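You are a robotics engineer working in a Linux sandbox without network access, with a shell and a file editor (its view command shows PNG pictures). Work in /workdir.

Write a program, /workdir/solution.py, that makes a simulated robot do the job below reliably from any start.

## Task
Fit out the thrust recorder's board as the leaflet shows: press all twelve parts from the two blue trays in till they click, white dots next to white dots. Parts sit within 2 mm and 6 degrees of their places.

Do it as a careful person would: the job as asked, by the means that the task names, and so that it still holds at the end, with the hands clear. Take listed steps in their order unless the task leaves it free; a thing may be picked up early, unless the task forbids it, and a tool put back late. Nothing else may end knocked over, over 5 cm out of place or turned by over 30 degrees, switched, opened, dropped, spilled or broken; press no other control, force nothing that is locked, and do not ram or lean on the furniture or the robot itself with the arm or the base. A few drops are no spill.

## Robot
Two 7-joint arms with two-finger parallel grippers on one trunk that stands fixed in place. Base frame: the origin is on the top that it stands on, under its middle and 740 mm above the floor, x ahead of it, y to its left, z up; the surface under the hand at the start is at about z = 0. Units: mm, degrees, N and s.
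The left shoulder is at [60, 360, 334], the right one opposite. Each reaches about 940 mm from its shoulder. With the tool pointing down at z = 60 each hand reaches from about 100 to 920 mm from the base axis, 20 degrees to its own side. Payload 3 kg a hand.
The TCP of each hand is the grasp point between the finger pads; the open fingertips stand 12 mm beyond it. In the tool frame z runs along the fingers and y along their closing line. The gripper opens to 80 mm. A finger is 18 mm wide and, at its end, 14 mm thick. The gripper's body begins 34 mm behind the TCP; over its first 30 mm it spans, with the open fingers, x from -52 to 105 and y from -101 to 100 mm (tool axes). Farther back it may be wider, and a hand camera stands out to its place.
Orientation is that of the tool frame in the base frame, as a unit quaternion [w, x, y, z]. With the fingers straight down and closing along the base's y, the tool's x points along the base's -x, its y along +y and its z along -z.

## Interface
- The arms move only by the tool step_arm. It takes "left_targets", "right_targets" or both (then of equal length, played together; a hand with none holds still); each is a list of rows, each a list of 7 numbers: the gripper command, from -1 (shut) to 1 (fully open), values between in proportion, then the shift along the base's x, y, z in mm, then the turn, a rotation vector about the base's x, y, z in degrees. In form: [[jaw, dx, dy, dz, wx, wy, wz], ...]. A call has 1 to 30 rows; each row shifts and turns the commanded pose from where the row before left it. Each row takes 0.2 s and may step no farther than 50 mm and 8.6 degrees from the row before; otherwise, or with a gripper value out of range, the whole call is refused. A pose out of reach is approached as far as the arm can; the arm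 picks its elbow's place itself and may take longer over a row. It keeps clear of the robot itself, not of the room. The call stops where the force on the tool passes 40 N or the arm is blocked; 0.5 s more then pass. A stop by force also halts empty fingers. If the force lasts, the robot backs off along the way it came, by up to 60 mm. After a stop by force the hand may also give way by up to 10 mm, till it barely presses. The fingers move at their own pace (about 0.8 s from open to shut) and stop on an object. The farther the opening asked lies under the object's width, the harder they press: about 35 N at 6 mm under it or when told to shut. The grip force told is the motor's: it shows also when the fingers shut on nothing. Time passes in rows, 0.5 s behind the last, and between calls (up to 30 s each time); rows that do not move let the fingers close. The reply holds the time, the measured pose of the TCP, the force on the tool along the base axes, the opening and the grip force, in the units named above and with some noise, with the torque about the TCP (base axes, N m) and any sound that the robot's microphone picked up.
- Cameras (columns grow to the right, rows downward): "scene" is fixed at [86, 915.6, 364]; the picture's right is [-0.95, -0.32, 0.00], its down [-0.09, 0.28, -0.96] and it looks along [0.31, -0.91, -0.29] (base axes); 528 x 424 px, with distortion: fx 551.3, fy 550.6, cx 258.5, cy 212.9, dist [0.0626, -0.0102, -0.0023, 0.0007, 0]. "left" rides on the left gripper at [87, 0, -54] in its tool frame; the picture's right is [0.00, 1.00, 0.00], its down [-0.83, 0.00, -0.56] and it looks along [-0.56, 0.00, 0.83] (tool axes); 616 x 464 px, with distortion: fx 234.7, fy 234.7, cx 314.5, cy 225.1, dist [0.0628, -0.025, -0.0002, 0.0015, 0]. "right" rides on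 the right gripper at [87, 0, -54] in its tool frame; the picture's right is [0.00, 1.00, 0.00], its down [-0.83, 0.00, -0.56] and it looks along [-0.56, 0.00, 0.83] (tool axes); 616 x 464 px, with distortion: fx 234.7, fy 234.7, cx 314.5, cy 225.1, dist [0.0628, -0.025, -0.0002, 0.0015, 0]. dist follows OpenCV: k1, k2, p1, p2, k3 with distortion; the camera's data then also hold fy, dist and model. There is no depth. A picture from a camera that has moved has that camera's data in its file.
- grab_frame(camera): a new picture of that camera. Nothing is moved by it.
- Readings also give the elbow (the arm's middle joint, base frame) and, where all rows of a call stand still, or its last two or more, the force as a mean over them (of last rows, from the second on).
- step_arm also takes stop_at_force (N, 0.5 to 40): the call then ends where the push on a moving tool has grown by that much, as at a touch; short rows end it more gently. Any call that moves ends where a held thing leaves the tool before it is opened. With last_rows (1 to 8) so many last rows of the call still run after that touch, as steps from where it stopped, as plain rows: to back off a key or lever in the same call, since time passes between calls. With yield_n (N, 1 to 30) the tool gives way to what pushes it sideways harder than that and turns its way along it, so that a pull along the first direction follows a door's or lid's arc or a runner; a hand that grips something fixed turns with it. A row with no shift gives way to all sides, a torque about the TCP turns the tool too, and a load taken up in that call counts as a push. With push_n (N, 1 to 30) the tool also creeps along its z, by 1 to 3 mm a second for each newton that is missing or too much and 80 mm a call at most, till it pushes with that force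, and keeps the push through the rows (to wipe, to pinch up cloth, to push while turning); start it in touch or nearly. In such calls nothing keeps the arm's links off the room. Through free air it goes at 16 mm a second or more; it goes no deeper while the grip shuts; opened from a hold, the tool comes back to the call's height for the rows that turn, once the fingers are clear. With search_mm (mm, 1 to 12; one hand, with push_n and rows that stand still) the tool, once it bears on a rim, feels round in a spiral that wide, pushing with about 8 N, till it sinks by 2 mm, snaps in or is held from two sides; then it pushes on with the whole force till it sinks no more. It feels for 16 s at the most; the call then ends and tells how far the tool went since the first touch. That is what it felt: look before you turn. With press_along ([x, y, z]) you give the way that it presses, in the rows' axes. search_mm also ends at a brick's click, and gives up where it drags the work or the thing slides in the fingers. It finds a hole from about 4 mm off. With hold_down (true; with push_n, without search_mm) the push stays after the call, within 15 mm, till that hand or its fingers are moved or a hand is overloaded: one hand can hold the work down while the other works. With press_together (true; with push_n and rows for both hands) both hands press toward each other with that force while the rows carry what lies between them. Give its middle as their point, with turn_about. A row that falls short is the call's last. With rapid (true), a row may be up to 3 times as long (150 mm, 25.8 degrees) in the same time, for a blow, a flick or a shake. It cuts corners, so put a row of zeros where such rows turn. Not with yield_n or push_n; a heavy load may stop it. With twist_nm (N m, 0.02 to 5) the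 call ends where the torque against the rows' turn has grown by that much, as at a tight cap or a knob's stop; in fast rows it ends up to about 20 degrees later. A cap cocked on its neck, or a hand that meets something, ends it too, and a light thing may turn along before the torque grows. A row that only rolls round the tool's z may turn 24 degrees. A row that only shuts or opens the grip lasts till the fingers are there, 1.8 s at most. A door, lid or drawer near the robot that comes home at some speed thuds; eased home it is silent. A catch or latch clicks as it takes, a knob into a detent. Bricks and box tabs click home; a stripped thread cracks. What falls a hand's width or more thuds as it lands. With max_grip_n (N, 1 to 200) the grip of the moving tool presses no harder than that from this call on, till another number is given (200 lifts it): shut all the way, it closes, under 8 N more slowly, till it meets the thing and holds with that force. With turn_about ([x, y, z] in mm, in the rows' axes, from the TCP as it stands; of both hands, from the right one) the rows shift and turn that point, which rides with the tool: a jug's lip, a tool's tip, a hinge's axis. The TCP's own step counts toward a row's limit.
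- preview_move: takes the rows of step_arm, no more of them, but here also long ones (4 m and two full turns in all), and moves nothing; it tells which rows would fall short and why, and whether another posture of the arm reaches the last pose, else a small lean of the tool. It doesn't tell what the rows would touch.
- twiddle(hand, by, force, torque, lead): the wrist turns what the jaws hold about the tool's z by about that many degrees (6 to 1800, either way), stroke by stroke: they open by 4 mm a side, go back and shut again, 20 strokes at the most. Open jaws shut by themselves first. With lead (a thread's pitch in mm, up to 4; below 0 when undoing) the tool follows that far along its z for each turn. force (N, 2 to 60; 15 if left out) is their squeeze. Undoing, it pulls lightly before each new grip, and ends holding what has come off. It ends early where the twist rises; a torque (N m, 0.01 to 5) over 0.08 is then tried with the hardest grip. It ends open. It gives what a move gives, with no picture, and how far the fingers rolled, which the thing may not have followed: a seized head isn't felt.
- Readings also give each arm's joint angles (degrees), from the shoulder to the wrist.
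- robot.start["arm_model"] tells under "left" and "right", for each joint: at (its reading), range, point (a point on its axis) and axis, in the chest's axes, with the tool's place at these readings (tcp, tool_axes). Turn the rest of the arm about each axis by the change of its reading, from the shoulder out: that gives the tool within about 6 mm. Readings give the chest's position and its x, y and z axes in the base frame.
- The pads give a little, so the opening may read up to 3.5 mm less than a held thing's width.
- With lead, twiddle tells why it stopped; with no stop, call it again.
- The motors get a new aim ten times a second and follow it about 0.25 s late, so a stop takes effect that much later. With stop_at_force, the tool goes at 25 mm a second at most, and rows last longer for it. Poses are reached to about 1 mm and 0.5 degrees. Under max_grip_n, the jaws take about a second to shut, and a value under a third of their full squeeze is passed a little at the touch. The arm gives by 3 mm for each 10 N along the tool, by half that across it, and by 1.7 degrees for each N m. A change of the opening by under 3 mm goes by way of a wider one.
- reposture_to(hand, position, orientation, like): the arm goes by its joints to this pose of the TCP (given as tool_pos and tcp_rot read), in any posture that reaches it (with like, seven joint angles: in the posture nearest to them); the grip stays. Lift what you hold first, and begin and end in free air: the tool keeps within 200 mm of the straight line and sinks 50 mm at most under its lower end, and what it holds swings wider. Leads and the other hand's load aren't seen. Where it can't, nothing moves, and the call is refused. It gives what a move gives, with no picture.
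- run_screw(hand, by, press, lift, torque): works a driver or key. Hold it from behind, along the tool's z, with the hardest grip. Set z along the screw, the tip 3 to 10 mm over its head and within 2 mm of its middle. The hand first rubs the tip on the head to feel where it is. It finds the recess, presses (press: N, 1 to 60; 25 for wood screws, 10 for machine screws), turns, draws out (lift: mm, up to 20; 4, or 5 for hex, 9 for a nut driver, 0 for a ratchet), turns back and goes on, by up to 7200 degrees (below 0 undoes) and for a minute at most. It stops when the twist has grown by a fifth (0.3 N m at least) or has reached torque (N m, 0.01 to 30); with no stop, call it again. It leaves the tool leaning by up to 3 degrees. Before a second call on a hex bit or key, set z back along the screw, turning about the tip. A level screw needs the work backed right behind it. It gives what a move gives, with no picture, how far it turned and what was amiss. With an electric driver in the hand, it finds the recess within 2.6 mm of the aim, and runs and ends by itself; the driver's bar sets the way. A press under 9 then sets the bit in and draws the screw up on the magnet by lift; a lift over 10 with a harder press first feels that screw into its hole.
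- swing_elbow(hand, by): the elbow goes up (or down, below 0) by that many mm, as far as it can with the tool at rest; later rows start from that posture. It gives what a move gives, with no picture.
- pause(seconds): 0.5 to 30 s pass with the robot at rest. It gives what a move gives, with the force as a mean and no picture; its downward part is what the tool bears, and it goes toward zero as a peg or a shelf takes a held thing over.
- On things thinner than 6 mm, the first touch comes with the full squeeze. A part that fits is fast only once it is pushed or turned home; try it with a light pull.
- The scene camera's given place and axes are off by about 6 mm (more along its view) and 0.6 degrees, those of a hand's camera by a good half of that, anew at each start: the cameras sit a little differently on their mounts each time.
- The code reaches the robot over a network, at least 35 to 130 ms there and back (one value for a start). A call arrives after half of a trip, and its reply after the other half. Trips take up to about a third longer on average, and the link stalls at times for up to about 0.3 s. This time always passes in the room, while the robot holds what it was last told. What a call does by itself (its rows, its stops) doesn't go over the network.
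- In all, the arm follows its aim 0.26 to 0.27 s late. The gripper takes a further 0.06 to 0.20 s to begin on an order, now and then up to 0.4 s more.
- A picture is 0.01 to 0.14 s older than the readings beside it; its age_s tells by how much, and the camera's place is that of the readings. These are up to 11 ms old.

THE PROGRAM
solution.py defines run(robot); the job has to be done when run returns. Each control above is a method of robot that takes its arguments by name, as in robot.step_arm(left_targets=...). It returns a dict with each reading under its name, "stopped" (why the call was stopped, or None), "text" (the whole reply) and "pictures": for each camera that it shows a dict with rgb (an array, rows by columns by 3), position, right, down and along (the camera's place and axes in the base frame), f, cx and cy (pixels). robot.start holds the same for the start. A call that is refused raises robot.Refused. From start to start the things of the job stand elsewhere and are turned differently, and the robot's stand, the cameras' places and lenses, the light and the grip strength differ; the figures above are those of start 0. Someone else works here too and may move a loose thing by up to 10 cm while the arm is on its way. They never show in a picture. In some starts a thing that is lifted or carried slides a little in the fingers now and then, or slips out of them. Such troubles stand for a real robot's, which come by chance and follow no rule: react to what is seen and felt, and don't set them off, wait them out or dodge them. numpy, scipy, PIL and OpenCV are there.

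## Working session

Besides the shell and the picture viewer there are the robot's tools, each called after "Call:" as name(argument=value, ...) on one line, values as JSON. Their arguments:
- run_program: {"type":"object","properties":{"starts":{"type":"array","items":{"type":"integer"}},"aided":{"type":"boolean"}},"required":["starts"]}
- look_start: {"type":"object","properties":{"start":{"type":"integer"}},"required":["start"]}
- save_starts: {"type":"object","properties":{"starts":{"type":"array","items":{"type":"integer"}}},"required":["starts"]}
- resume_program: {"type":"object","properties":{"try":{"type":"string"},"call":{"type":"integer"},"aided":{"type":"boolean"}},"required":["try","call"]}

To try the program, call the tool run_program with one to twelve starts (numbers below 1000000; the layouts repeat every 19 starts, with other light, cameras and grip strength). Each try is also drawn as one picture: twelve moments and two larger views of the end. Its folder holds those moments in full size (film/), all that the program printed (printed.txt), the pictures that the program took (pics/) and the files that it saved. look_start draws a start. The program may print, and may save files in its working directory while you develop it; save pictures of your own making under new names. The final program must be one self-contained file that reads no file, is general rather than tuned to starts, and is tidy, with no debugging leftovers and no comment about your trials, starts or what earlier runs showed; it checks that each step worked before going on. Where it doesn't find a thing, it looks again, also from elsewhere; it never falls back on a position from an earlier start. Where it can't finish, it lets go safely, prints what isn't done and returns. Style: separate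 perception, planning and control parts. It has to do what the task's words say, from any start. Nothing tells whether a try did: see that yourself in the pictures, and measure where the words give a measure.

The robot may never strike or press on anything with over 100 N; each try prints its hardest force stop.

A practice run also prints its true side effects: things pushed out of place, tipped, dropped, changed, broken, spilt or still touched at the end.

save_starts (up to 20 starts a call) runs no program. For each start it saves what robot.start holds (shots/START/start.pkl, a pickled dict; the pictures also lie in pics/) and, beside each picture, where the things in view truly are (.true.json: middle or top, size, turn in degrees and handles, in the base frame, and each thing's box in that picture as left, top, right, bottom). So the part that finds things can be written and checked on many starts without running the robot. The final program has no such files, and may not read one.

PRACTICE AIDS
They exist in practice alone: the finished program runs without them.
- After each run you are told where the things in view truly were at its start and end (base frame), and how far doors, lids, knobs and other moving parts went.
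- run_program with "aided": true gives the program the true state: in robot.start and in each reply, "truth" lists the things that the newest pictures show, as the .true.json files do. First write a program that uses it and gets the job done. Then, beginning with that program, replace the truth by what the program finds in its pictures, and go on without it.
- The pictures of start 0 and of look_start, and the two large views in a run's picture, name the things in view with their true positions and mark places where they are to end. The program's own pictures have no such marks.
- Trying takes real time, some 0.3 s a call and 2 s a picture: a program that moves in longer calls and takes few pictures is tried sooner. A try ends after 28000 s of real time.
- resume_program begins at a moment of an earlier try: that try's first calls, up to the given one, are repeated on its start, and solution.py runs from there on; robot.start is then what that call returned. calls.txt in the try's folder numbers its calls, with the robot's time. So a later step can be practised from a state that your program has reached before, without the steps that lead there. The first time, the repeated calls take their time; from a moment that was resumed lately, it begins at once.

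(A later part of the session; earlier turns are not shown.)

View /workdir/dev/v.png

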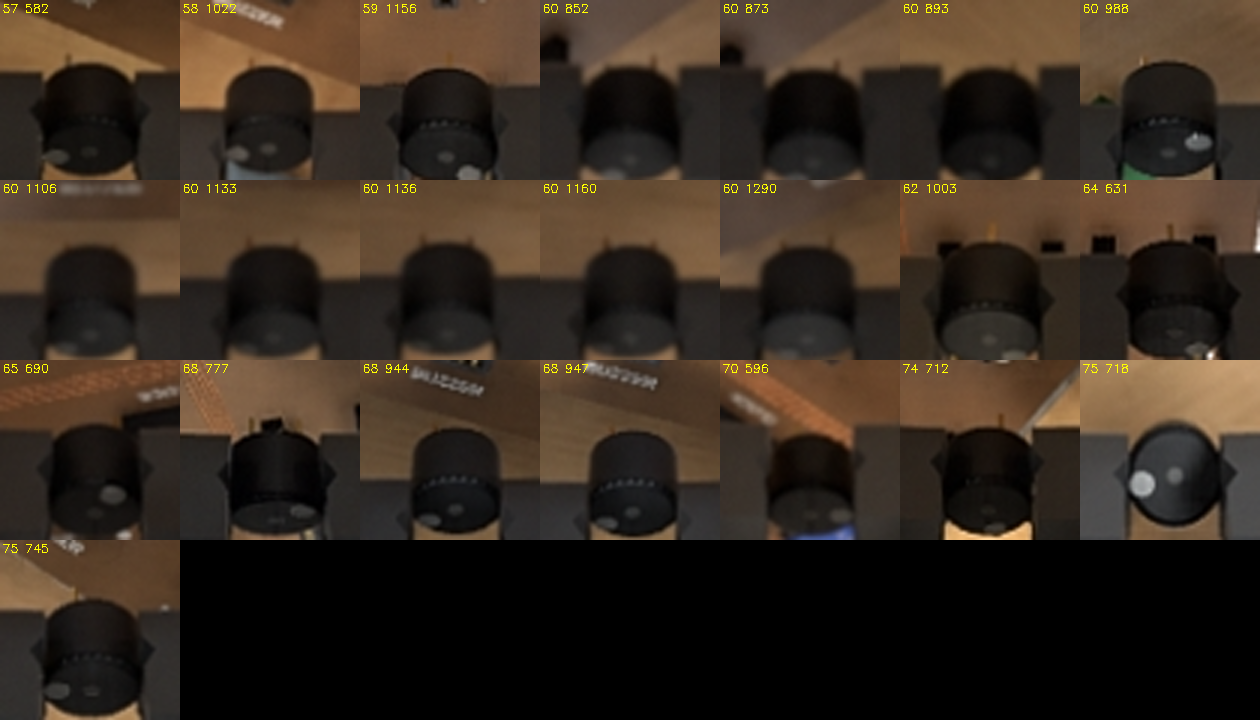

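```bash
cd /workdir; wc -l src/*; cat src/a_head.py src/c_things.py
```

```text
    92 src/a_head.py
    86 src/b_shape.py
   169 src/c_things.py
   221 src/d_view.py
   157 src/e_board.py
   218 src/f_parts.py
   138 src/g_survey.py
    77 src/l_links.py
   366 src/m_room.py
    78 src/n_sight.py
   117 src/o_holds.py
   152 src/p_plans.py
   284 src/r_arm.py
   188 src/s_scout.py
   262 src/t_job.py
  2605 total
"""Fits out the thrust recorder's board: finds the twelve parts, turns them pins-down and presses them in.

The file has four parts: knowledge of the things, perception, planning and control. Units are mm, degrees and N.
"""
import collections
import copy
import functools
import itertools

import cv2
import numpy as np
from scipy.optimize import least_squares
from scipy.spatial.transform import Rotation

# ======================================================================================================================
# Geometry
# ======================================================================================================================

X, Y, Z = np.eye(3)


def first(pair):
    return pair[0]


def rot(vector):
    """Rotation matrix of a rotation vector in degrees."""
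    return cv2.Rodrigues(np.radians(np.asarray(vector, float)))[0]


def rotvec(matrix):
    """Rotation vector, in degrees, of a rotation matrix."""
    return Rotation.from_matrix(matrix).as_rotvec(degrees=True)


def norm(vector):
    return float(np.linalg.norm(vector))


def unit(vector):
    return np.asarray(vector, float) / max(norm(vector), 1e-9)


def angle_between(a, b):
    return float(np.degrees(np.arccos(np.clip(unit(a) @ unit(b), -1, 1))))


def heading(vector):
    """Direction of a vector as seen from above."""
    return float(np.degrees(np.arctan2(vector[1], vector[0])))


def wrap(angle):
    return (angle + 180) % 360 - 180


def skew(v):
    return np.array([[0, -v[2], v[1]], [v[2], 0, -v[0]], [-v[1], v[0], 0.]])


def least_turn(a, b):
    """The smallest rotation that takes direction a to direction b."""
    return rot(unit(np.cross(a, b)) * angle_between(a, b))


class Pose:
    """A rigid placement. `a @ b` chains two of them, `a(points)` maps points."""

    def __init__(self, p=(0, 0, 0), R=np.eye(3)):
        self.p, self.R = np.array(p, float), np.array(R, float)

    def __matmul__(self, other):
        return Pose(self(other.p), self.R @ other.R)

    def __call__(self, points):
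        return np.asarray(points, float) @ self.R.T + self.p

    def inv(self):
        return Pose(-self.p @ self.R, self.R.T)

    def shifted(self, shift):
        return Pose(self.p + shift, self.R)

    def nudged(self, twist):
        """Shifted by twist[:3] and turned about its own origin by twist[3:], both in the outer axes."""
        return Pose(self.p + twist[:3], rot(twist[3:]) @ self.R)

    def twist_to(self, other):
        return np.r_[other.p - self.p, rotvec(other.R @ self.R.T)]

    def at_height(self, z):
        return Pose([self.p[0], self.p[1], z], self.R)


# A part's frame: z up from the tips of its pins, x along its length, and its white dot toward -x, -y.
# The board's frame: z up from the table, x and y to the right and up as in the leaflet's picture from above.

PIN_LENGTH = 5.
DECK_Z, SOCKET_Z, SHAFT_Z = 18., 24.5, 36.
BOARD_SIZE = np.array([216., 146.])
TRAY_SIZE, TRAY_FLOOR_Z, TRAY_RIM_Z, TRAY_RIM_WIDTH = 220., 4., 14., 4.
FINGER_REACH, FINGER_WIDTH, FINGER_THICKNESS, FULL_OPENING = 12., 18., 14., 80.


class Kind:
    """A kind of part. `body` is the box that the fingers hold, `key` the turn after which it fits again."""

    def __init__(self, name, colour, solids, body, key=360, is_round=False, seat_z=SOCKET_Z - PIN_LENGTH):
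        self.name, self.colour, self.shape = name, colour, Shape(solids)
        length, width, z0, z1 = body
        self.body = np.array([[-length / 2, -width / 2, z0], [length / 2, width / 2, z1]])
        self.key, self.is_round, self.seat_z = key, is_round, seat_z
        self.height = self.shape.bounds[1, 2]
        self.height_in_the_middle = max(solid.high[2] for solid in solids if solid.low[0] < 8 and solid.high[0] > -8)
        self.radius = norm(np.ptp(self.shape.bounds, axis=0)) / 2
        self.is_flat = z1 - z0 < 3

    def spins(self):
        """The turns about its own axis after which the part looks and fits the same."""
        return [rot(Z * turn) for turn in range(0, 360, self.key)]

    def turn_between(self, one, two):
        return min(norm(rotvec(one.R @ spin @ two.R.T)) for spin in self.spins())

    def turn_of_outline(self, one, two):
        """As turn_between, but a round part's turn about its own axis doesn't count."""
        return angle_between(one.R[:, 2], two.R[:, 2]) if self.is_round else self.turn_between(one, two)


def pins(count, pitch, rows):
    return [block('pin', (k - (count - 1) / 2) * pitch, y, .7, .7, 0, PIN_LENGTH, plain=True)
            for k in range(count) for y in rows]


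def dotted(solid, x, y):
    return solid.mark('dot', circle(x, y, solid.high[2], 1.75), Z)


def module(name, colour, length, width, pin_count, fittings):
    rows = (2.5 - width / 2, width / 2 - 2.5)
    solids = pins(pin_count, 2.54, rows)
    solids += [block('black', 0, y, length - 5, 2.5, PIN_LENGTH, 7.5, plain=True) for y in rows]
    solids += [dotted(block(colour, 0, 0, length - .1, width - .1, 7.5, 9.1), 2.4 - length / 2, 2.3 - width / 2)]
    solids += [block(material, x, 0, a, b, 9.1, 9.1 + rise) for material, x, a, b, rise in fittings]
    return Kind(name, colour, solids, (length, width, 7.5, 9.1))


def plug_body():
    body = dotted(block('green', 0, 0, 20.8, 11.6, 5, 19.8), -8.1, -3.6)
    for x in (np.arange(4) - 1.5) * 5.1:
        body.mark('green', circle(x, 1.4, 19.8, 1.9), Z)
        body.mark('hole', rectangle([x, -5.8, 10.9], 1.55 * X, 2.15 * Z), -Y)
    return body


AMPLIFIER = module('amplifier', 'green', 30, 20, 9, [('black', 0, 10, 5.1, 1.6), ('tan', 10, 3.1, 6, 1.5)])
CURRENT = module('current module', 'red', 26, 18, 8, [('black', 2, 10.4, 8.2, 3.5), ('metal', 10, 3, 8, 1.8)])
CLOCK = module('clock module', 'purple', 24, 22, 7, [('metal', 2, 13.1, 11.9, 3.4)])
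DISPLAY = module('display', 'teal', 42, 26, 14, [('glass', 1.6, 33.5, 15.7, 2.3)])
PROCESSOR = module('processor', 'blue', 44, 19, 15,
                   [('metal', -17.8, 8, 7.6, 3.8), ('black', 2.9, 7, 7, 1.2), ('white', 12.9, 4, 5, 2)])
RELAY = Kind('relay', 'orange', pins(3, 6.2, (-5.4, 5.4)) + [dotted(block('orange', 0, 0, 18.8, 15.4, 5.5, 20.4), -6.4, -4.9)],
             (19, 15.5, 5.5, 20.5))
BUZZER = Kind('buzzer', 'black', pins(2, 6.2, (0,))
              + [dotted(drum('black', 0, 0, 6.8, 5.3, 14.9), -3.37, -3.13).mark('metal', circle(0, 0, 14.9, 1.2), Z)],
              (14, 14, 5, 15), is_round=True)
PLUG = Kind('terminal plug', 'green', pins(4, 5.1, (0,)) + [plug_body()], (21, 12, 5, 20))
FUSE = Kind('fuse', 'yellow', [block('metal', x, 0, 4.7, .8, 0, 5.5, plain=True) for x in (-4.7, 4.7)]
            + [block('yellow', 0, 0, 18.3, 3.6, 5.5, 15.3), block('yellow', 0, 0, 19, 5, 15.3, 17.2)],
            (19, 5, 5.5, 17.2), key=180)
KNOB = Kind('knob', 'metal', [drum('ribs', 0, 0, 8.5, 0, 12.6), drum('cap', 0, 0, 8.1, 12.6, 14.6)],
            (17, 17, 0, 14.6), key=15, is_round=True, seat_z=26.)
KINDS = (AMPLIFIER, CURRENT, FUSE, CLOCK, PROCESSOR, RELAY, BUZZER, DISPLAY, PLUG, KNOB)


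class Socket:
    """A place on the board: `shape` is what stands there, `seat` the pose of the part once it is home."""

    def __init__(self, label, kind, x, y, material=None, length=0., rows=(0,), dot=None):
        self.label, self.kind, self.seat = label, kind, Pose([x, y, kind.seat_z])
        if material is None:
            solids = [block('metal', x, y, 12, 12, DECK_Z, SOCKET_Z), drum('metal', x, y, 3, SOCKET_Z, 34.5, 12)]
        else:
            solids = [block(material, x, y + row, length, 4.85, DECK_Z, SOCKET_Z).mark(
                'gold', rectangle([x, y + row, SOCKET_Z], (length / 2 - 2.4) * X, Y), Z) for row in rows]
        if dot:
            solids.append(Solid('white', [(circle(x - dot[0], y - dot[1], DECK_Z, 1.75), Z, 'mark')]))
        self.shape = Shape(solids)
        self.fitted = Shape([solid for solid in solids if solid.high[2] <= SOCKET_Z]
                            + [solid.shifted(self.seat.p) for solid in kind.shape.solids if solid.high[2] > 5.6])


def double_socket(label, kind, x, y):
    length, width = np.ceil(2 * kind.body[1, :2])
    return Socket(label, kind, x, y, 'black', length - 1.6, (2.5 - width / 2, width / 2 - 2.5),
                  (length / 2 + 3, width / 2 + 1))


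SOCKETS = (  # in the order of the leaflet's steps
    double_socket('THRUST', AMPLIFIER, -68, 44),
    double_socket('TORQUE', AMPLIFIER, -22, 44),
    Socket('FUSE', FUSE, 70, 44, 'white', 19),
    double_socket('CURRENT', CURRENT, 24, 44),
    double_socket('CLOCK', CLOCK, -14, 0),
    double_socket('CPU', PROCESSOR, -66, 0),
    double_socket('RELAY', RELAY, 30, 0),
    Socket('BUZZER', BUZZER, -6, -44, 'black', 11.4, dot=(8, 7)),
    double_socket('DISPLAY', DISPLAY, -60, -44),
    Socket('MOTOR', PLUG, 74, 0, 'green', 20.4, dot=(13.5, 7)),
    Socket('POWER', PLUG, 74, -44, 'green', 20.4, dot=(13.5, 7)),
    Socket('MENU', KNOB, 33, -44),
)
DECK = Shape([block('deck', 0, 0, 208, 138, 16.4, DECK_Z)])
BOARD_BASE = Shape([block('metal', 0, 0, *BOARD_SIZE, 0, DECK_Z)])
TRAY = Shape([block('tray', 0, 0, TRAY_SIZE, TRAY_SIZE, 0, TRAY_FLOOR_Z)]
             + [block('tray', *(axis * sign * (TRAY_SIZE - TRAY_RIM_WIDTH) / 2),
                      *(TRAY_SIZE - axis * (TRAY_SIZE - TRAY_RIM_WIDTH)), TRAY_FLOOR_Z, TRAY_RIM_Z)
                for axis in np.eye(2) for sign in (1, -1)])
TRAY_STANDS = (Shape([block('tray', 60 * sign, 42 * sign, 24, 9, TRAY_FLOOR_Z, 11.5) for sign in (1, -1)]),
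               Shape([block('tray', 60 * sign, -42 * sign, 9, 24, TRAY_FLOOR_Z, 11.5) for sign in (1, -1)]))
LEAFLET_WIDTH, LEAFLET_DEPTH, LEAFLET_LEAN = 420., 193., Pose(R=rot(Y * 31))
LEAFLET = Shape([block('white', 90, 0, 180, LEAFLET_WIDTH, 0, 310)])


def finger_solids(opening):
    """The two fingers in the tool's frame: tip, middle and root."""
    pieces = ((0, FINGER_THICKNESS, FINGER_WIDTH, -9, FINGER_REACH), (6, 21, 20, -22, -9), (8, 28, 22, -36, -22))
    return [block('hand', 0, side * (opening / 2 + (inner + outer) / 2), width, outer - inner, z0, z1)
            for side in (-1, 1) for inner, outer, width, z0, z1 in pieces]


HAND_SOLIDS = [block('hand', 0, 0, 42, 204, -108, -34), block('hand', -36, 0, 32, 36, -84, -43),
               block('hand', 97, 0, 36, 34, -82, -46), block('hand', 52, 0, 60, 12, -102, -70)]
WRIST_SOLIDS = [block('hand', 0, 0, 100, 100, -270, -108)]


class Paint:
    """How a material looks: its usual colour, how much shading changes it, and how much white glare it may add."""

    def __init__(self, colour, shading=.25, glare=.05, tint=.07):
        self.colour = np.array(colour, np.float32)
        spread = shading ** 2 * np.outer(colour, colour) + glare ** 2 + np.diag((tint * self.colour) ** 2 + .015 ** 2)
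        self.root = np.linalg.cholesky(np.linalg.inv(spread)).astype(np.float32)

    def likelihood(self, image):
        return np.exp(-.5 * (((image - self.colour) @ self.root) ** 2).sum(-1)) * np.prod(np.diag(self.root)) / 15.75


PAINTS = {
    'white': Paint((.9, .88, .85), .2, .02, .05), 'dot': Paint((.9, .88, .85), .25, .02, .05),
    'metal': Paint((.74, .71, .7), .1, .24, .04),
    'cap': Paint((.71, .68, .64), .05, .22, .03), 'ribs': Paint((.33, .28, .23), .3, .05, .2),
    'black': Paint((.22, .21, .2), .05, .08, .07), 'glass': Paint((.16, .16, .17), .05, .12, .03),
    'pin': Paint((.5, .42, .28), .35, .07, .15), 'hole': Paint((.18, .27, .18), .4, .04, .12),
    'gold': Paint((.36, .33, .24), .33, .07, .2), 'tan': Paint((.64, .53, .35), .19, .04, .04),
    'green': Paint((.29, .54, .33), .2, .08, .05), 'red': Paint((.62, .27, .25), .2, .15, .03),
    'blue': Paint((.26, .34, .59), .17, .08, .03), 'purple': Paint((.39, .29, .49), .15, .09, .05),
    'teal': Paint((.27, .5, .49), .23, .13, .03), 'orange': Paint((.84, .44, .24), .24, .1, .03),
    'yellow': Paint((.86, .72, .23), .25, .13, .03), 'deck': Paint((.47, .32, .22), .2, .06, .04),
    'tray': Paint((.52, .64, .73), .2, .07, .02), 'wood': Paint((.62, .47, .31), .2, .05, .02),
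}
```

```bash
cd /workdir; cat src/l_links.py src/m_room.py
```

```text
# ======================================================================================================================
# Planning: the arm's joints and links
# ======================================================================================================================

class Linkage:
    """An arm's geometry. A posture is a row of seven joint angles; the methods work on many postures at once."""

    LINK_RADIUS = 65.

    def __init__(self, model, chest):
        self.at, self.range = np.array(model['at'], float), np.array(model['range'], float)
        self.points, self.axes = chest(model['point']), np.array([chest.R @ unit(axis) for axis in model['axis']])
        self.tool = chest @ Pose(model['tcp'], np.transpose(model['tool_axes']))

    def frames(self, postures):
        """A point on each joint's axis, those axes, the tool's place and the tool's axes."""
        angles = np.radians(np.reshape(postures, (-1, 7)) - self.at)[..., None, None]
        turn, shift = np.tile(np.eye(3), (len(angles), 1, 1)), np.zeros((len(angles), 3))
        points, axes = [], []
        for angle, point, axis in zip(angles.swapaxes(0, 1), self.points, self.axes):
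            points.append(turn @ point + shift)
            axes.append(turn @ axis)
            turn = turn @ (np.eye(3) + np.sin(angle) * skew(axis) + (1 - np.cos(angle)) * skew(axis) @ skew(axis))
            shift = points[-1] - turn @ point
        return np.stack(points, 1), np.stack(axes, 1), turn @ self.tool.p + shift, turn @ self.tool.R

    def slopes(self, postures):
        """How the tool shifts (in units of 400 mm) and turns with each joint; and the tool's place and axes."""
        points, axes, place, turn = self.frames(postures)
        return np.concatenate([np.cross(axes, place[:, None] - points) / 400, axes], axis=2), place, turn

    def tools(self, postures):
        return [Pose(place, turn) for place, turn in zip(*self.frames(postures)[2:])]

    def balls(self, postures):
        """For each posture, the middles of balls that cover the elbow, the forearm and the wrist."""
        points, axes = (array.swapaxes(0, 1) for array in self.frames(postures)[:2])
        elbow, wrist = points[3], points[5]
        return np.stack([elbow - 45 * axes[3], elbow + 45 * axes[3], (2 * elbow + wrist) / 3, (elbow + 2 * wrist) / 3,
                         wrist - 60 * axes[5], wrist + 60 * axes[5]], axis=1)

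    def solve(self, postures, pose, rounds):
        """Brings postures to a pose of the tool by the least motion, as the robot does; and tells which got there."""
        postures = np.array(postures, float).reshape(-1, 7)
        for _ in range(rounds):
            slopes, place, turn = self.slopes(postures)
            miss = np.c_[(pose.p - place) / 400, Rotation.from_matrix(pose.R @ turn.swapaxes(1, 2)).as_rotvec()]
            step = slopes @ np.linalg.solve(slopes.swapaxes(1, 2) @ slopes + 1e-4 * np.eye(6), miss[..., None])
            postures += np.degrees(step[..., 0] / np.maximum(1, abs(step).max(1) / .45))
        return postures, np.linalg.norm(miss, axis=1) < .01

    def postures_for(self, pose):
        """Postures of all sorts, with the elbow swung out or not, in which the tool is at a pose."""
        ahead = heading(pose.p - 200 * pose.R[:, 2] - self.points[1])
        seeds = np.array([[ahead - swing, lean, swing, 130, roll, 40, 0] for swing in range(-80, 81, 20)
                          for lean in (-30, 35) for roll in (-80, 0, 80)], float)
        turns = self.frames(seeds)[3].swapaxes(1, 2) @ pose.R
        seeds[:, 6] = np.degrees(np.arctan2(turns[:, 1, 0] - turns[:, 0, 1], turns[:, 0, 0] + turns[:, 1, 1]))
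        postures, are_there = self.solve(seeds, pose, 12)
        middle = self.range.mean(1)
        postures = middle + wrap(postures - middle)
        return postures[are_there & (self.play(postures) > 0)]

    def play(self, postures):
        """How far each posture is from the nearest end of a joint's range."""
        return np.minimum(postures - self.range[:, 0], self.range[:, 1] - postures).min(-1)

    def agility(self, postures):
        """How readily the tool moves in its least easy direction: nothing where two joints do the same."""
        return np.linalg.svd(self.slopes(postures)[0], compute_uv=False)[:, -1]

    def awkwardness(self, postures):
        """Nothing for an agile posture with the elbow up, the forearm not rolled and no joint near its end."""
        return ((postures[:, 2] / 55) ** 2 + (postures[:, 4] / 90) ** 2 + np.maximum(0, 16 - self.play(postures)) / 6
                + np.maximum(0, .13 - self.agility(postures)) * 30)


# ======================================================================================================================
# Planning: what stands where
# ======================================================================================================================

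class Boxes:
    """A set of boxes, each with its middle, its axes (as columns) and its half sizes."""

    def __init__(self, middles=(), axes=(), halves=()):
        self.middles, self.halves = np.reshape(middles, (-1, 3)), np.reshape(halves, (-1, 3))
        self.axes = np.reshape(axes, (-1, 3, 3))
        self.extents = np.einsum('nij,nj->ni', abs(self.axes), self.halves)

    @classmethod
    def between(cls, low, high, margin=0.):
        low, high = np.reshape(low, (-1, 3)), np.reshape(high, (-1, 3))
        return cls((low + high) / 2, [np.eye(3)] * len(low), (high - low) / 2 + margin)

    @classmethod
    def round(cls, shape, margin=0.):
        return cls.between(shape.low, shape.high, margin)

    @classmethod
    def column(cls, place, radius, z0, z1, count=3):
        return cls([[*place[:2], (z0 + z1) / 2]] * count, [rot(Z * 180 * step / count) for step in range(count)],
                   [[radius, radius * np.tan(np.pi / 2 / count), (z1 - z0) / 2]] * count)

    @classmethod
    def rod(cls, start, end, radius=2.):
        return cls((start + end) / 2, least_turn(Z, end - start), [radius, radius, norm(end - start) / 2])

    def at(self, *poses):
        """The set at a pose, or a copy of it at each of several."""
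        return Boxes([pose(self.middles) for pose in poses], [pose.R @ self.axes for pose in poses],
                     [self.halves] * len(poses))

    def __add__(self, other):
        return Boxes(*(np.concatenate(pair) for pair in zip((self.middles, self.axes, self.halves),
                                                            (other.middles, other.axes, other.halves))))

    def bottom(self):
        return float((self.middles - self.extents)[:, 2].min())

    def distances(self, points):
        """How far each of the points is from the nearest box."""
        inside = points.reshape(1, -1, 3) @ self.axes - self.middles[:, None] @ self.axes
        return np.linalg.norm(np.maximum(abs(inside) - self.halves[:, None], 0), axis=2).min(0).reshape(points.shape[:-1])

    def gap(self, other, enough=10.):
        """A lower bound of the distance between the two sets, up to `enough`; below zero where they overlap."""
        apart = abs(self.middles[:, None] - other.middles) - self.extents[:, None] - other.extents
        i, j = np.nonzero(apart.max(2) < enough)
        if not len(i):
            return enough
        one, two = self.axes[i].transpose(0, 2, 1), other.axes[j].transpose(0, 2, 1)
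        lines = np.concatenate([one, two, np.cross(one[:, :, None], two[:, None]).reshape(-1, 9, 3)], axis=1)
        lengths = np.linalg.norm(lines, axis=2)
        gaps = (abs(lines @ (self.middles[i] - other.middles[j])[..., None])
                - abs(lines @ self.axes[i]) @ self.halves[i][..., None]
                - abs(lines @ other.axes[j]) @ other.halves[j][..., None])[..., 0]
        return min(enough, float(np.where(lengths > .05, gaps / np.maximum(lengths, .05), -np.inf).max(1).min()))


SHOULDERS = {'left': np.array([60., 360, 334]), 'right': np.array([60., -360, 334])}
ROBOT_BOXES = sum((Boxes.column(shoulder, radius, z0, z1, 8) for shoulder in SHOULDERS.values()  # with the margin that
                   for radius, z0, z1 in ((85, 0, 400), (99, 40, 90))), Boxes.between([-100, -50, 0], [50, 50, 900]))  # it keeps
HAND_BOXES = Boxes.round(Shape(HAND_SOLIDS), 2.) + Boxes.round(Shape(WRIST_SOLIDS), 5.)
FAR_HALF = Boxes.between([545, -2000, 0], [2000, 2000, 300])  # kept clear of till it is known what stands there
CLUTTER_HEIGHT = 80.


@functools.lru_cache(maxsize=None)
def hand_boxes(opening):
    return Boxes.round(Shape(finger_solids(opening))) + HAND_BOXES


def boxes_over(mask, chart, height, band=10):
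    """Boxes of one height that cover a mask on a chart."""
    lows, highs = [], []
    for column in range(0, mask.shape[1], band):
        steps = np.flatnonzero(np.diff(np.r_[0, mask[:, column:column + band].any(1), 0]))
        for start, end in steps.reshape(-1, 2):
            used = column + np.flatnonzero(mask[start:end, column:column + band].any(0))
            lows.append(chart.places([used[0], start]))
            highs.append(chart.places([used[-1], end], height))
    return Boxes.between(lows, highs, 5.)


def standing_bounds(shape):
    """The bounds of what stands up from the deck in a socket's shape."""
    tall = shape.high[:, 2] > DECK_Z
    return shape.low[tall].min(0), shape.high[tall].max(0)


class Part:
    """A loose part: at first only a place and the kinds that it may be, after a close look its kind and pose."""

    def __init__(self, kinds, place, is_likely=True):
        self.kinds, self.place, self.is_likely = kinds, place, is_likely
        self.pose, self.views = None, []

    @property
    def kind(self):
        return self.kinds[0]

    def identify(self, kind, pose, views):
        self.kinds, self.place, self.is_likely = (kind,), pose(kind.shape.middle), True
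        self.pose, self.views = pose, views

    def forget(self, shift=0.):
        self.place, self.pose, self.views = self.place + shift * FLAT[:3], None, []

    def is_piece_of(self, other):
        """Whether this is only a spot on another part that has been looked at closely."""
        if other is self or other.pose is None or (self.pose and self.kind.radius >= other.kind.radius):
            return False
        return Boxes.column(self.place, 1, self.place[2] - 3, self.place[2] + 3).gap(other.boxes()) < 0

    def boxes(self):
        if self.pose is None:
            return Boxes.column(self.place, max(kind.radius for kind in self.kinds) + 2, 0, 26)
        return Boxes.between(*self.kind.shape.bounds, .3).at(self.pose)


class Scene:
    """All that is known about the table."""

    def __init__(self):
        self.board, self.leaflet, self.seated = None, None, []
        self.trays, self.parts = [], []
        self.free_span = np.array([-500., 500])  # between which y there is no wall; at first only what the robot fills
        self.standing, self.small = FAR_HALF, Boxes()

    @property
    def bulky(self):
        right, left = self.free_span
        walls = Boxes.between([[-900, left, 0], [-900, right - 500, 0]], [[900, left + 500, 2000], [900, right, 2000]])
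        return ROBOT_BOXES + walls + self.standing

    def note_room(self, right, left):
        self.free_span = np.array([min(self.free_span[0], right), max(self.free_span[1], left)])

    def note_leaflet(self, overview, margin):
        self.leaflet = overview.find_leaflet()
        self.standing = (Boxes.round(LEAFLET, margin).at(self.leaflet @ LEAFLET_LEAN)
                         + Boxes.between([LEAFLET_DEPTH + 15, -2000, 0], [600, 2000, 2000]).at(self.leaflet))

    def note_all(self, overview):
        """Takes in all that a new survey shows."""
        self.note_leaflet(overview, 4.)
        self.trays = overview.find_trays()
        self.small = Boxes()
        for tray in self.trays:
            stands, pose = overview.find_stands(tray)
            self.small += Boxes.between(TRAY.low[1:], TRAY.high[1:], .3).at(tray) + Boxes.round(stands, .3).at(pose)
        leaflet = grow(overview.covered_by(LEAFLET, self.leaflet @ LEAFLET_LEAN, 10), 2)
        board = grow(overview.footprint(BOARD_BASE, self.board), 2)
        trays = [grow(overview.footprint(TRAY, tray), 5) for tray in self.trays]
        bulk, clutter = overview.find_clutter(np.any([leaflet, grow(board, 5)] + trays, axis=0))
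        self.standing += boxes_over(clutter, overview.chart, CLUTTER_HEIGHT)
        self.note_room(*overview.find_table())
        weight = np.select([leaflet | bulk, grow(clutter, 5), board], [0, .2, .5], 1)
        self.parts = []
        found = sorted(overview.find_parts(weight, self.known(), self.seated), key=first, reverse=True)
        self.parts = [Part(kinds, place, is_likely) for strength, kinds, place, is_likely in found
                      if strength > (.08 if is_likely else .2)]

    def note_part(self, part, finding, views):
        """Takes in a close look at a part. If it seems to lie about on the floor, it most likely does."""
        kind, pose = finding.kind, finding.pose
        height = lowest(kind, pose) - self.floor_at(pose(kind.shape.middle))
        part.identify(kind, pose.shifted(-.7 * height * Z * (height < 2.5)), views)
        self.parts = [one for one in self.parts if not any(one.is_piece_of(other) for other in self.parts)]

    def known(self, without=None):
        """The shapes and poses of the board and of the parts that have been looked at closely."""
        return ([(shape, self.board) for shape in [BOARD_BASE, DECK] + board_shapes(self.seated)]
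                + [(part.kind.shape, part.pose) for part in self.parts if part.pose and part is not without])

    def obstacles(self, without=None):
        """All that a hand must keep clear of, but for one part or socket. The table and the trays' floors are left out."""
        boxes = self.bulky + self.small
        if self.board:
            bounds = np.array([BOARD_BASE.bounds] + [standing_bounds(shape) for socket, shape
                                                     in zip(SOCKETS, board_shapes(self.seated)) if socket is not without])
            boxes += Boxes.between(bounds[:, 0], bounds[:, 1]).at(self.board)
        return sum((part.boxes() for part in self.parts if part.is_likely and part is not without), boxes)

    def floor_at(self, place):
        """The height of what a part at this place would stand on."""
        def is_over(shape, pose):
            return bool((abs(pose.inv()(place)[:2]) < shape.bounds[1, :2]).all())

        on_tray = any(is_over(TRAY, tray) for tray in self.trays)
        return self.board.p[2] + (DECK_Z if is_over(BOARD_BASE, self.board) else TRAY_FLOOR_Z if on_tray else 0)


# ======================================================================================================================
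# Planning: ways for the hands
# ======================================================================================================================

DOWN = np.diag([-1., 1, -1])
WRIST_MIDDLE, WRIST_RANGE = {'left': -45., 'right': 45.}, 160.
NEAREST_REACH, FARTHEST_REACH = 252., 790.


def side_of(hand):
    return np.sign(SHOULDERS[hand][1])


def other_hand(hand):
    return 'left' if hand == 'right' else 'right'


def hand_turn(yaw, tilt=0., roll=0.):
    """The tool's axes: fingers down, tilted with the camera's side down, rolled with one finger down, and turned."""
    return rot(Z * yaw) @ rot(X * roll) @ rot(-Y * tilt) @ DOWN


def yaw_of(pose):
    return heading(pose.R[:, 1]) - 90


def bearing(hand, point):
    return heading(point - SHOULDERS[hand])


def wrist_turn(hand, pose):
    """How far the wrist is turned from the middle of its range."""
    return wrap(yaw_of(pose) - bearing(hand, pose.p) - WRIST_MIDDLE[hand])


def radius_of(hand, pose):
    """How far the wrist stands out from the shoulder, as seen from above."""
    return norm((pose.p - 200 * pose.R[:, 2] - SHOULDERS[hand])[:2])


def strain(hand, pose):
    """How awkward a pose is for an arm: nothing in the middle of its reach, infinite beyond it."""
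    radius, turn = radius_of(hand, pose), abs(wrist_turn(hand, pose))
    if not NEAREST_REACH < radius < FARTHEST_REACH or turn > WRIST_RANGE:
        return np.inf
    return (turn / 130) ** 4 + max(0, 310 - radius) / 30 + max(0, radius - 560) / 100


def easiest_strain(hand, place):
    return min(3., strain(hand, Pose(place, hand_turn(bearing(hand, place) + WRIST_MIDDLE[hand]))))


def straight(start, marks, pace=25., turn=8.):
    """Poses, close together, on the straight ways from mark to mark."""
    poses = []
    for mark in marks:
        twist = start.twist_to(mark)
        count = int(np.ceil(max(norm(twist[:3]) / pace, norm(twist[3:]) / turn, 1)))
        poses += [start.nudged(twist * step / count) for step in range(1, count + 1)]
        start = mark
    return poses


def tops(hand, pose, height):
    """The poses at a height that a hand may rise to: straight up, back along its fingers, or away from the shoulders."""
    rise = height - pose.p[2]
    if rise < 3:
        return [pose]
    away = pose
    for name, shoulder in SHOULDERS.items():
        out = (away.p - 200 * away.R[:, 2] - shoulder) * FLAT[:3]
        away = away.shifted(unit(out) * max(0, (330 if name == hand else 240) - norm(out)))
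    return [top.at_height(height) for top in (pose, pose @ Pose(-rise * Z), away)]


class Navigator:
    """Finds ways for an arm. Near the table its tool glides straight; higher up the arm swings by its joints."""

    HEIGHTS = (110., 200., 330.)  # from where swings start and where they end
    DETOURS = (np.random.default_rng(0).normal(size=(60, 7)) * np.linspace(0, 32, 60)[:, None]
               * [1, 1, .5, 1, .5, 1, .5])

    def __init__(self, hand, linkage, body, obstacles, bulky):
        self.hand, self.linkage, self.body, self.obstacles, self.bulky = hand, linkage, body, obstacles, bulky

    def hand_room(self, poses):
        boxes = self.body.at(*poses)
        return min(boxes.gap(self.obstacles, 21.), boxes.bottom() - 20)

    def link_room(self, postures):
        balls = self.linkage.balls(postures)
        return np.minimum(self.bulky.distances(balls), balls[..., 2] - 15).min(1) - self.linkage.LINK_RADIUS

    def margins(self, postures):
        """For each posture: the room for its links, the play of its joints and its agility."""
        return np.c_[self.link_room(postures), self.linkage.play(postures), self.linkage.agility(postures)]

    def hand_gets_through(self, start, marks):
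        """Whether the hand keeps 8 mm clear on a glide, or else as clear as at its ends."""
        needed = min(8., self.hand_room([start]) - .5, self.hand_room(marks[-1:]) - .5)
        return self.hand_room(straight(start, marks, 15., 4.)) > needed

    def glide(self, postures, start, marks):
        """What those of the postures come to in which the arm can follow its tool from mark to mark."""
        postures = np.reshape(postures, (-1, 7))
        if not len(postures):
            return postures
        needed, are_fine = np.minimum(self.margins(postures) - [3, 1, .01], [0, 1, .06]), True
        for pose in straight(start, marks):
            postures, are_there = self.linkage.solve(postures, pose, 3)
            are_fine &= are_there & (self.margins(postures) > needed).all(1)
        return postures[are_fine]

    def short_ways(self, posture, start, goal, onward):
        """Glides to a goal that is near, straight or up and over, from which the arm can glide on."""
        twist = start.twist_to(goal)
        if norm(twist[:3]) < 130 and norm(twist[3:]) < 50:
            for marks in ([goal], [pose.at_height(max(pose.p[2], 85)) for pose in (start, goal)] + [goal]):
                if self.hand_gets_through(start, marks) and len(self.glide(posture, start, [*marks, *onward])):
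                    yield marks

    def exits(self, posture, start, height):
        """Glides up to a height."""
        for top in tops(self.hand, start, height):
            if top is not start and self.hand_gets_through(start, [top]) and len(self.glide(posture, start, [top])):
                yield [top]

    def entries(self, goal, onward, height):
        """Postures at a height from which the arm can glide down to a goal and on from there; the easiest first."""
        end, *back = [goal, *onward][::-1]
        postures = self.linkage.postures_for(end)
        if len(postures):
            postures = postures[(self.margins(postures) > [4, 2, .07]).all(1)]
            postures = postures[np.argsort(self.linkage.awkwardness(postures))]
        for top in tops(self.hand, goal, height):
            found = self.glide(postures, end, back + [top]) if self.hand_gets_through(goal, [top]) else ()
            if len(found):
                return unlike(found)
        return []

    def can_swing(self, one, two):
        """Whether all keeps clear as the joints go evenly from one posture to another, and the tool doesn't stray far."""
        postures = np.linspace(one, two, int(abs(two - one).max() / 3) + 3)
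        tools = self.linkage.tools(postures)
        places, rooms = np.array([tool.p for tool in tools]), self.link_room(postures)
        strays = np.linalg.norm(places - np.linspace(places[0], places[-1], len(places)), axis=1)
        return (strays.max() < 170 and places[:, 2].min() > places[[0, -1], 2].min() - 30
                and rooms.min() > min(10, rooms[[0, -1]].min() - 2)
                and self.hand_room(tools) > min(20, self.hand_room([tools[0], tools[-1]]) - 1))

    def swings(self, one, two):
        """The postures by which the arm can swing from one posture to another; none if no way is found."""
        if self.can_swing(one, two):
            return [two]
        stops = (one + two) / 2 + self.DETOURS
        for stop in stops[(self.linkage.play(stops) > 5) & (self.link_room(stops) > 10)]:
            if self.can_swing(one, stop) and self.can_swing(stop, two):
                return [stop, two]
        return []


def unlike(postures):
    """The first few of the postures that differ clearly from each other."""
    kept = []
    for posture in postures:
        if len(kept) < 3 and all(abs(posture - other).max() > 20 for other in kept):
            kept.append(posture)
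    return kept
```

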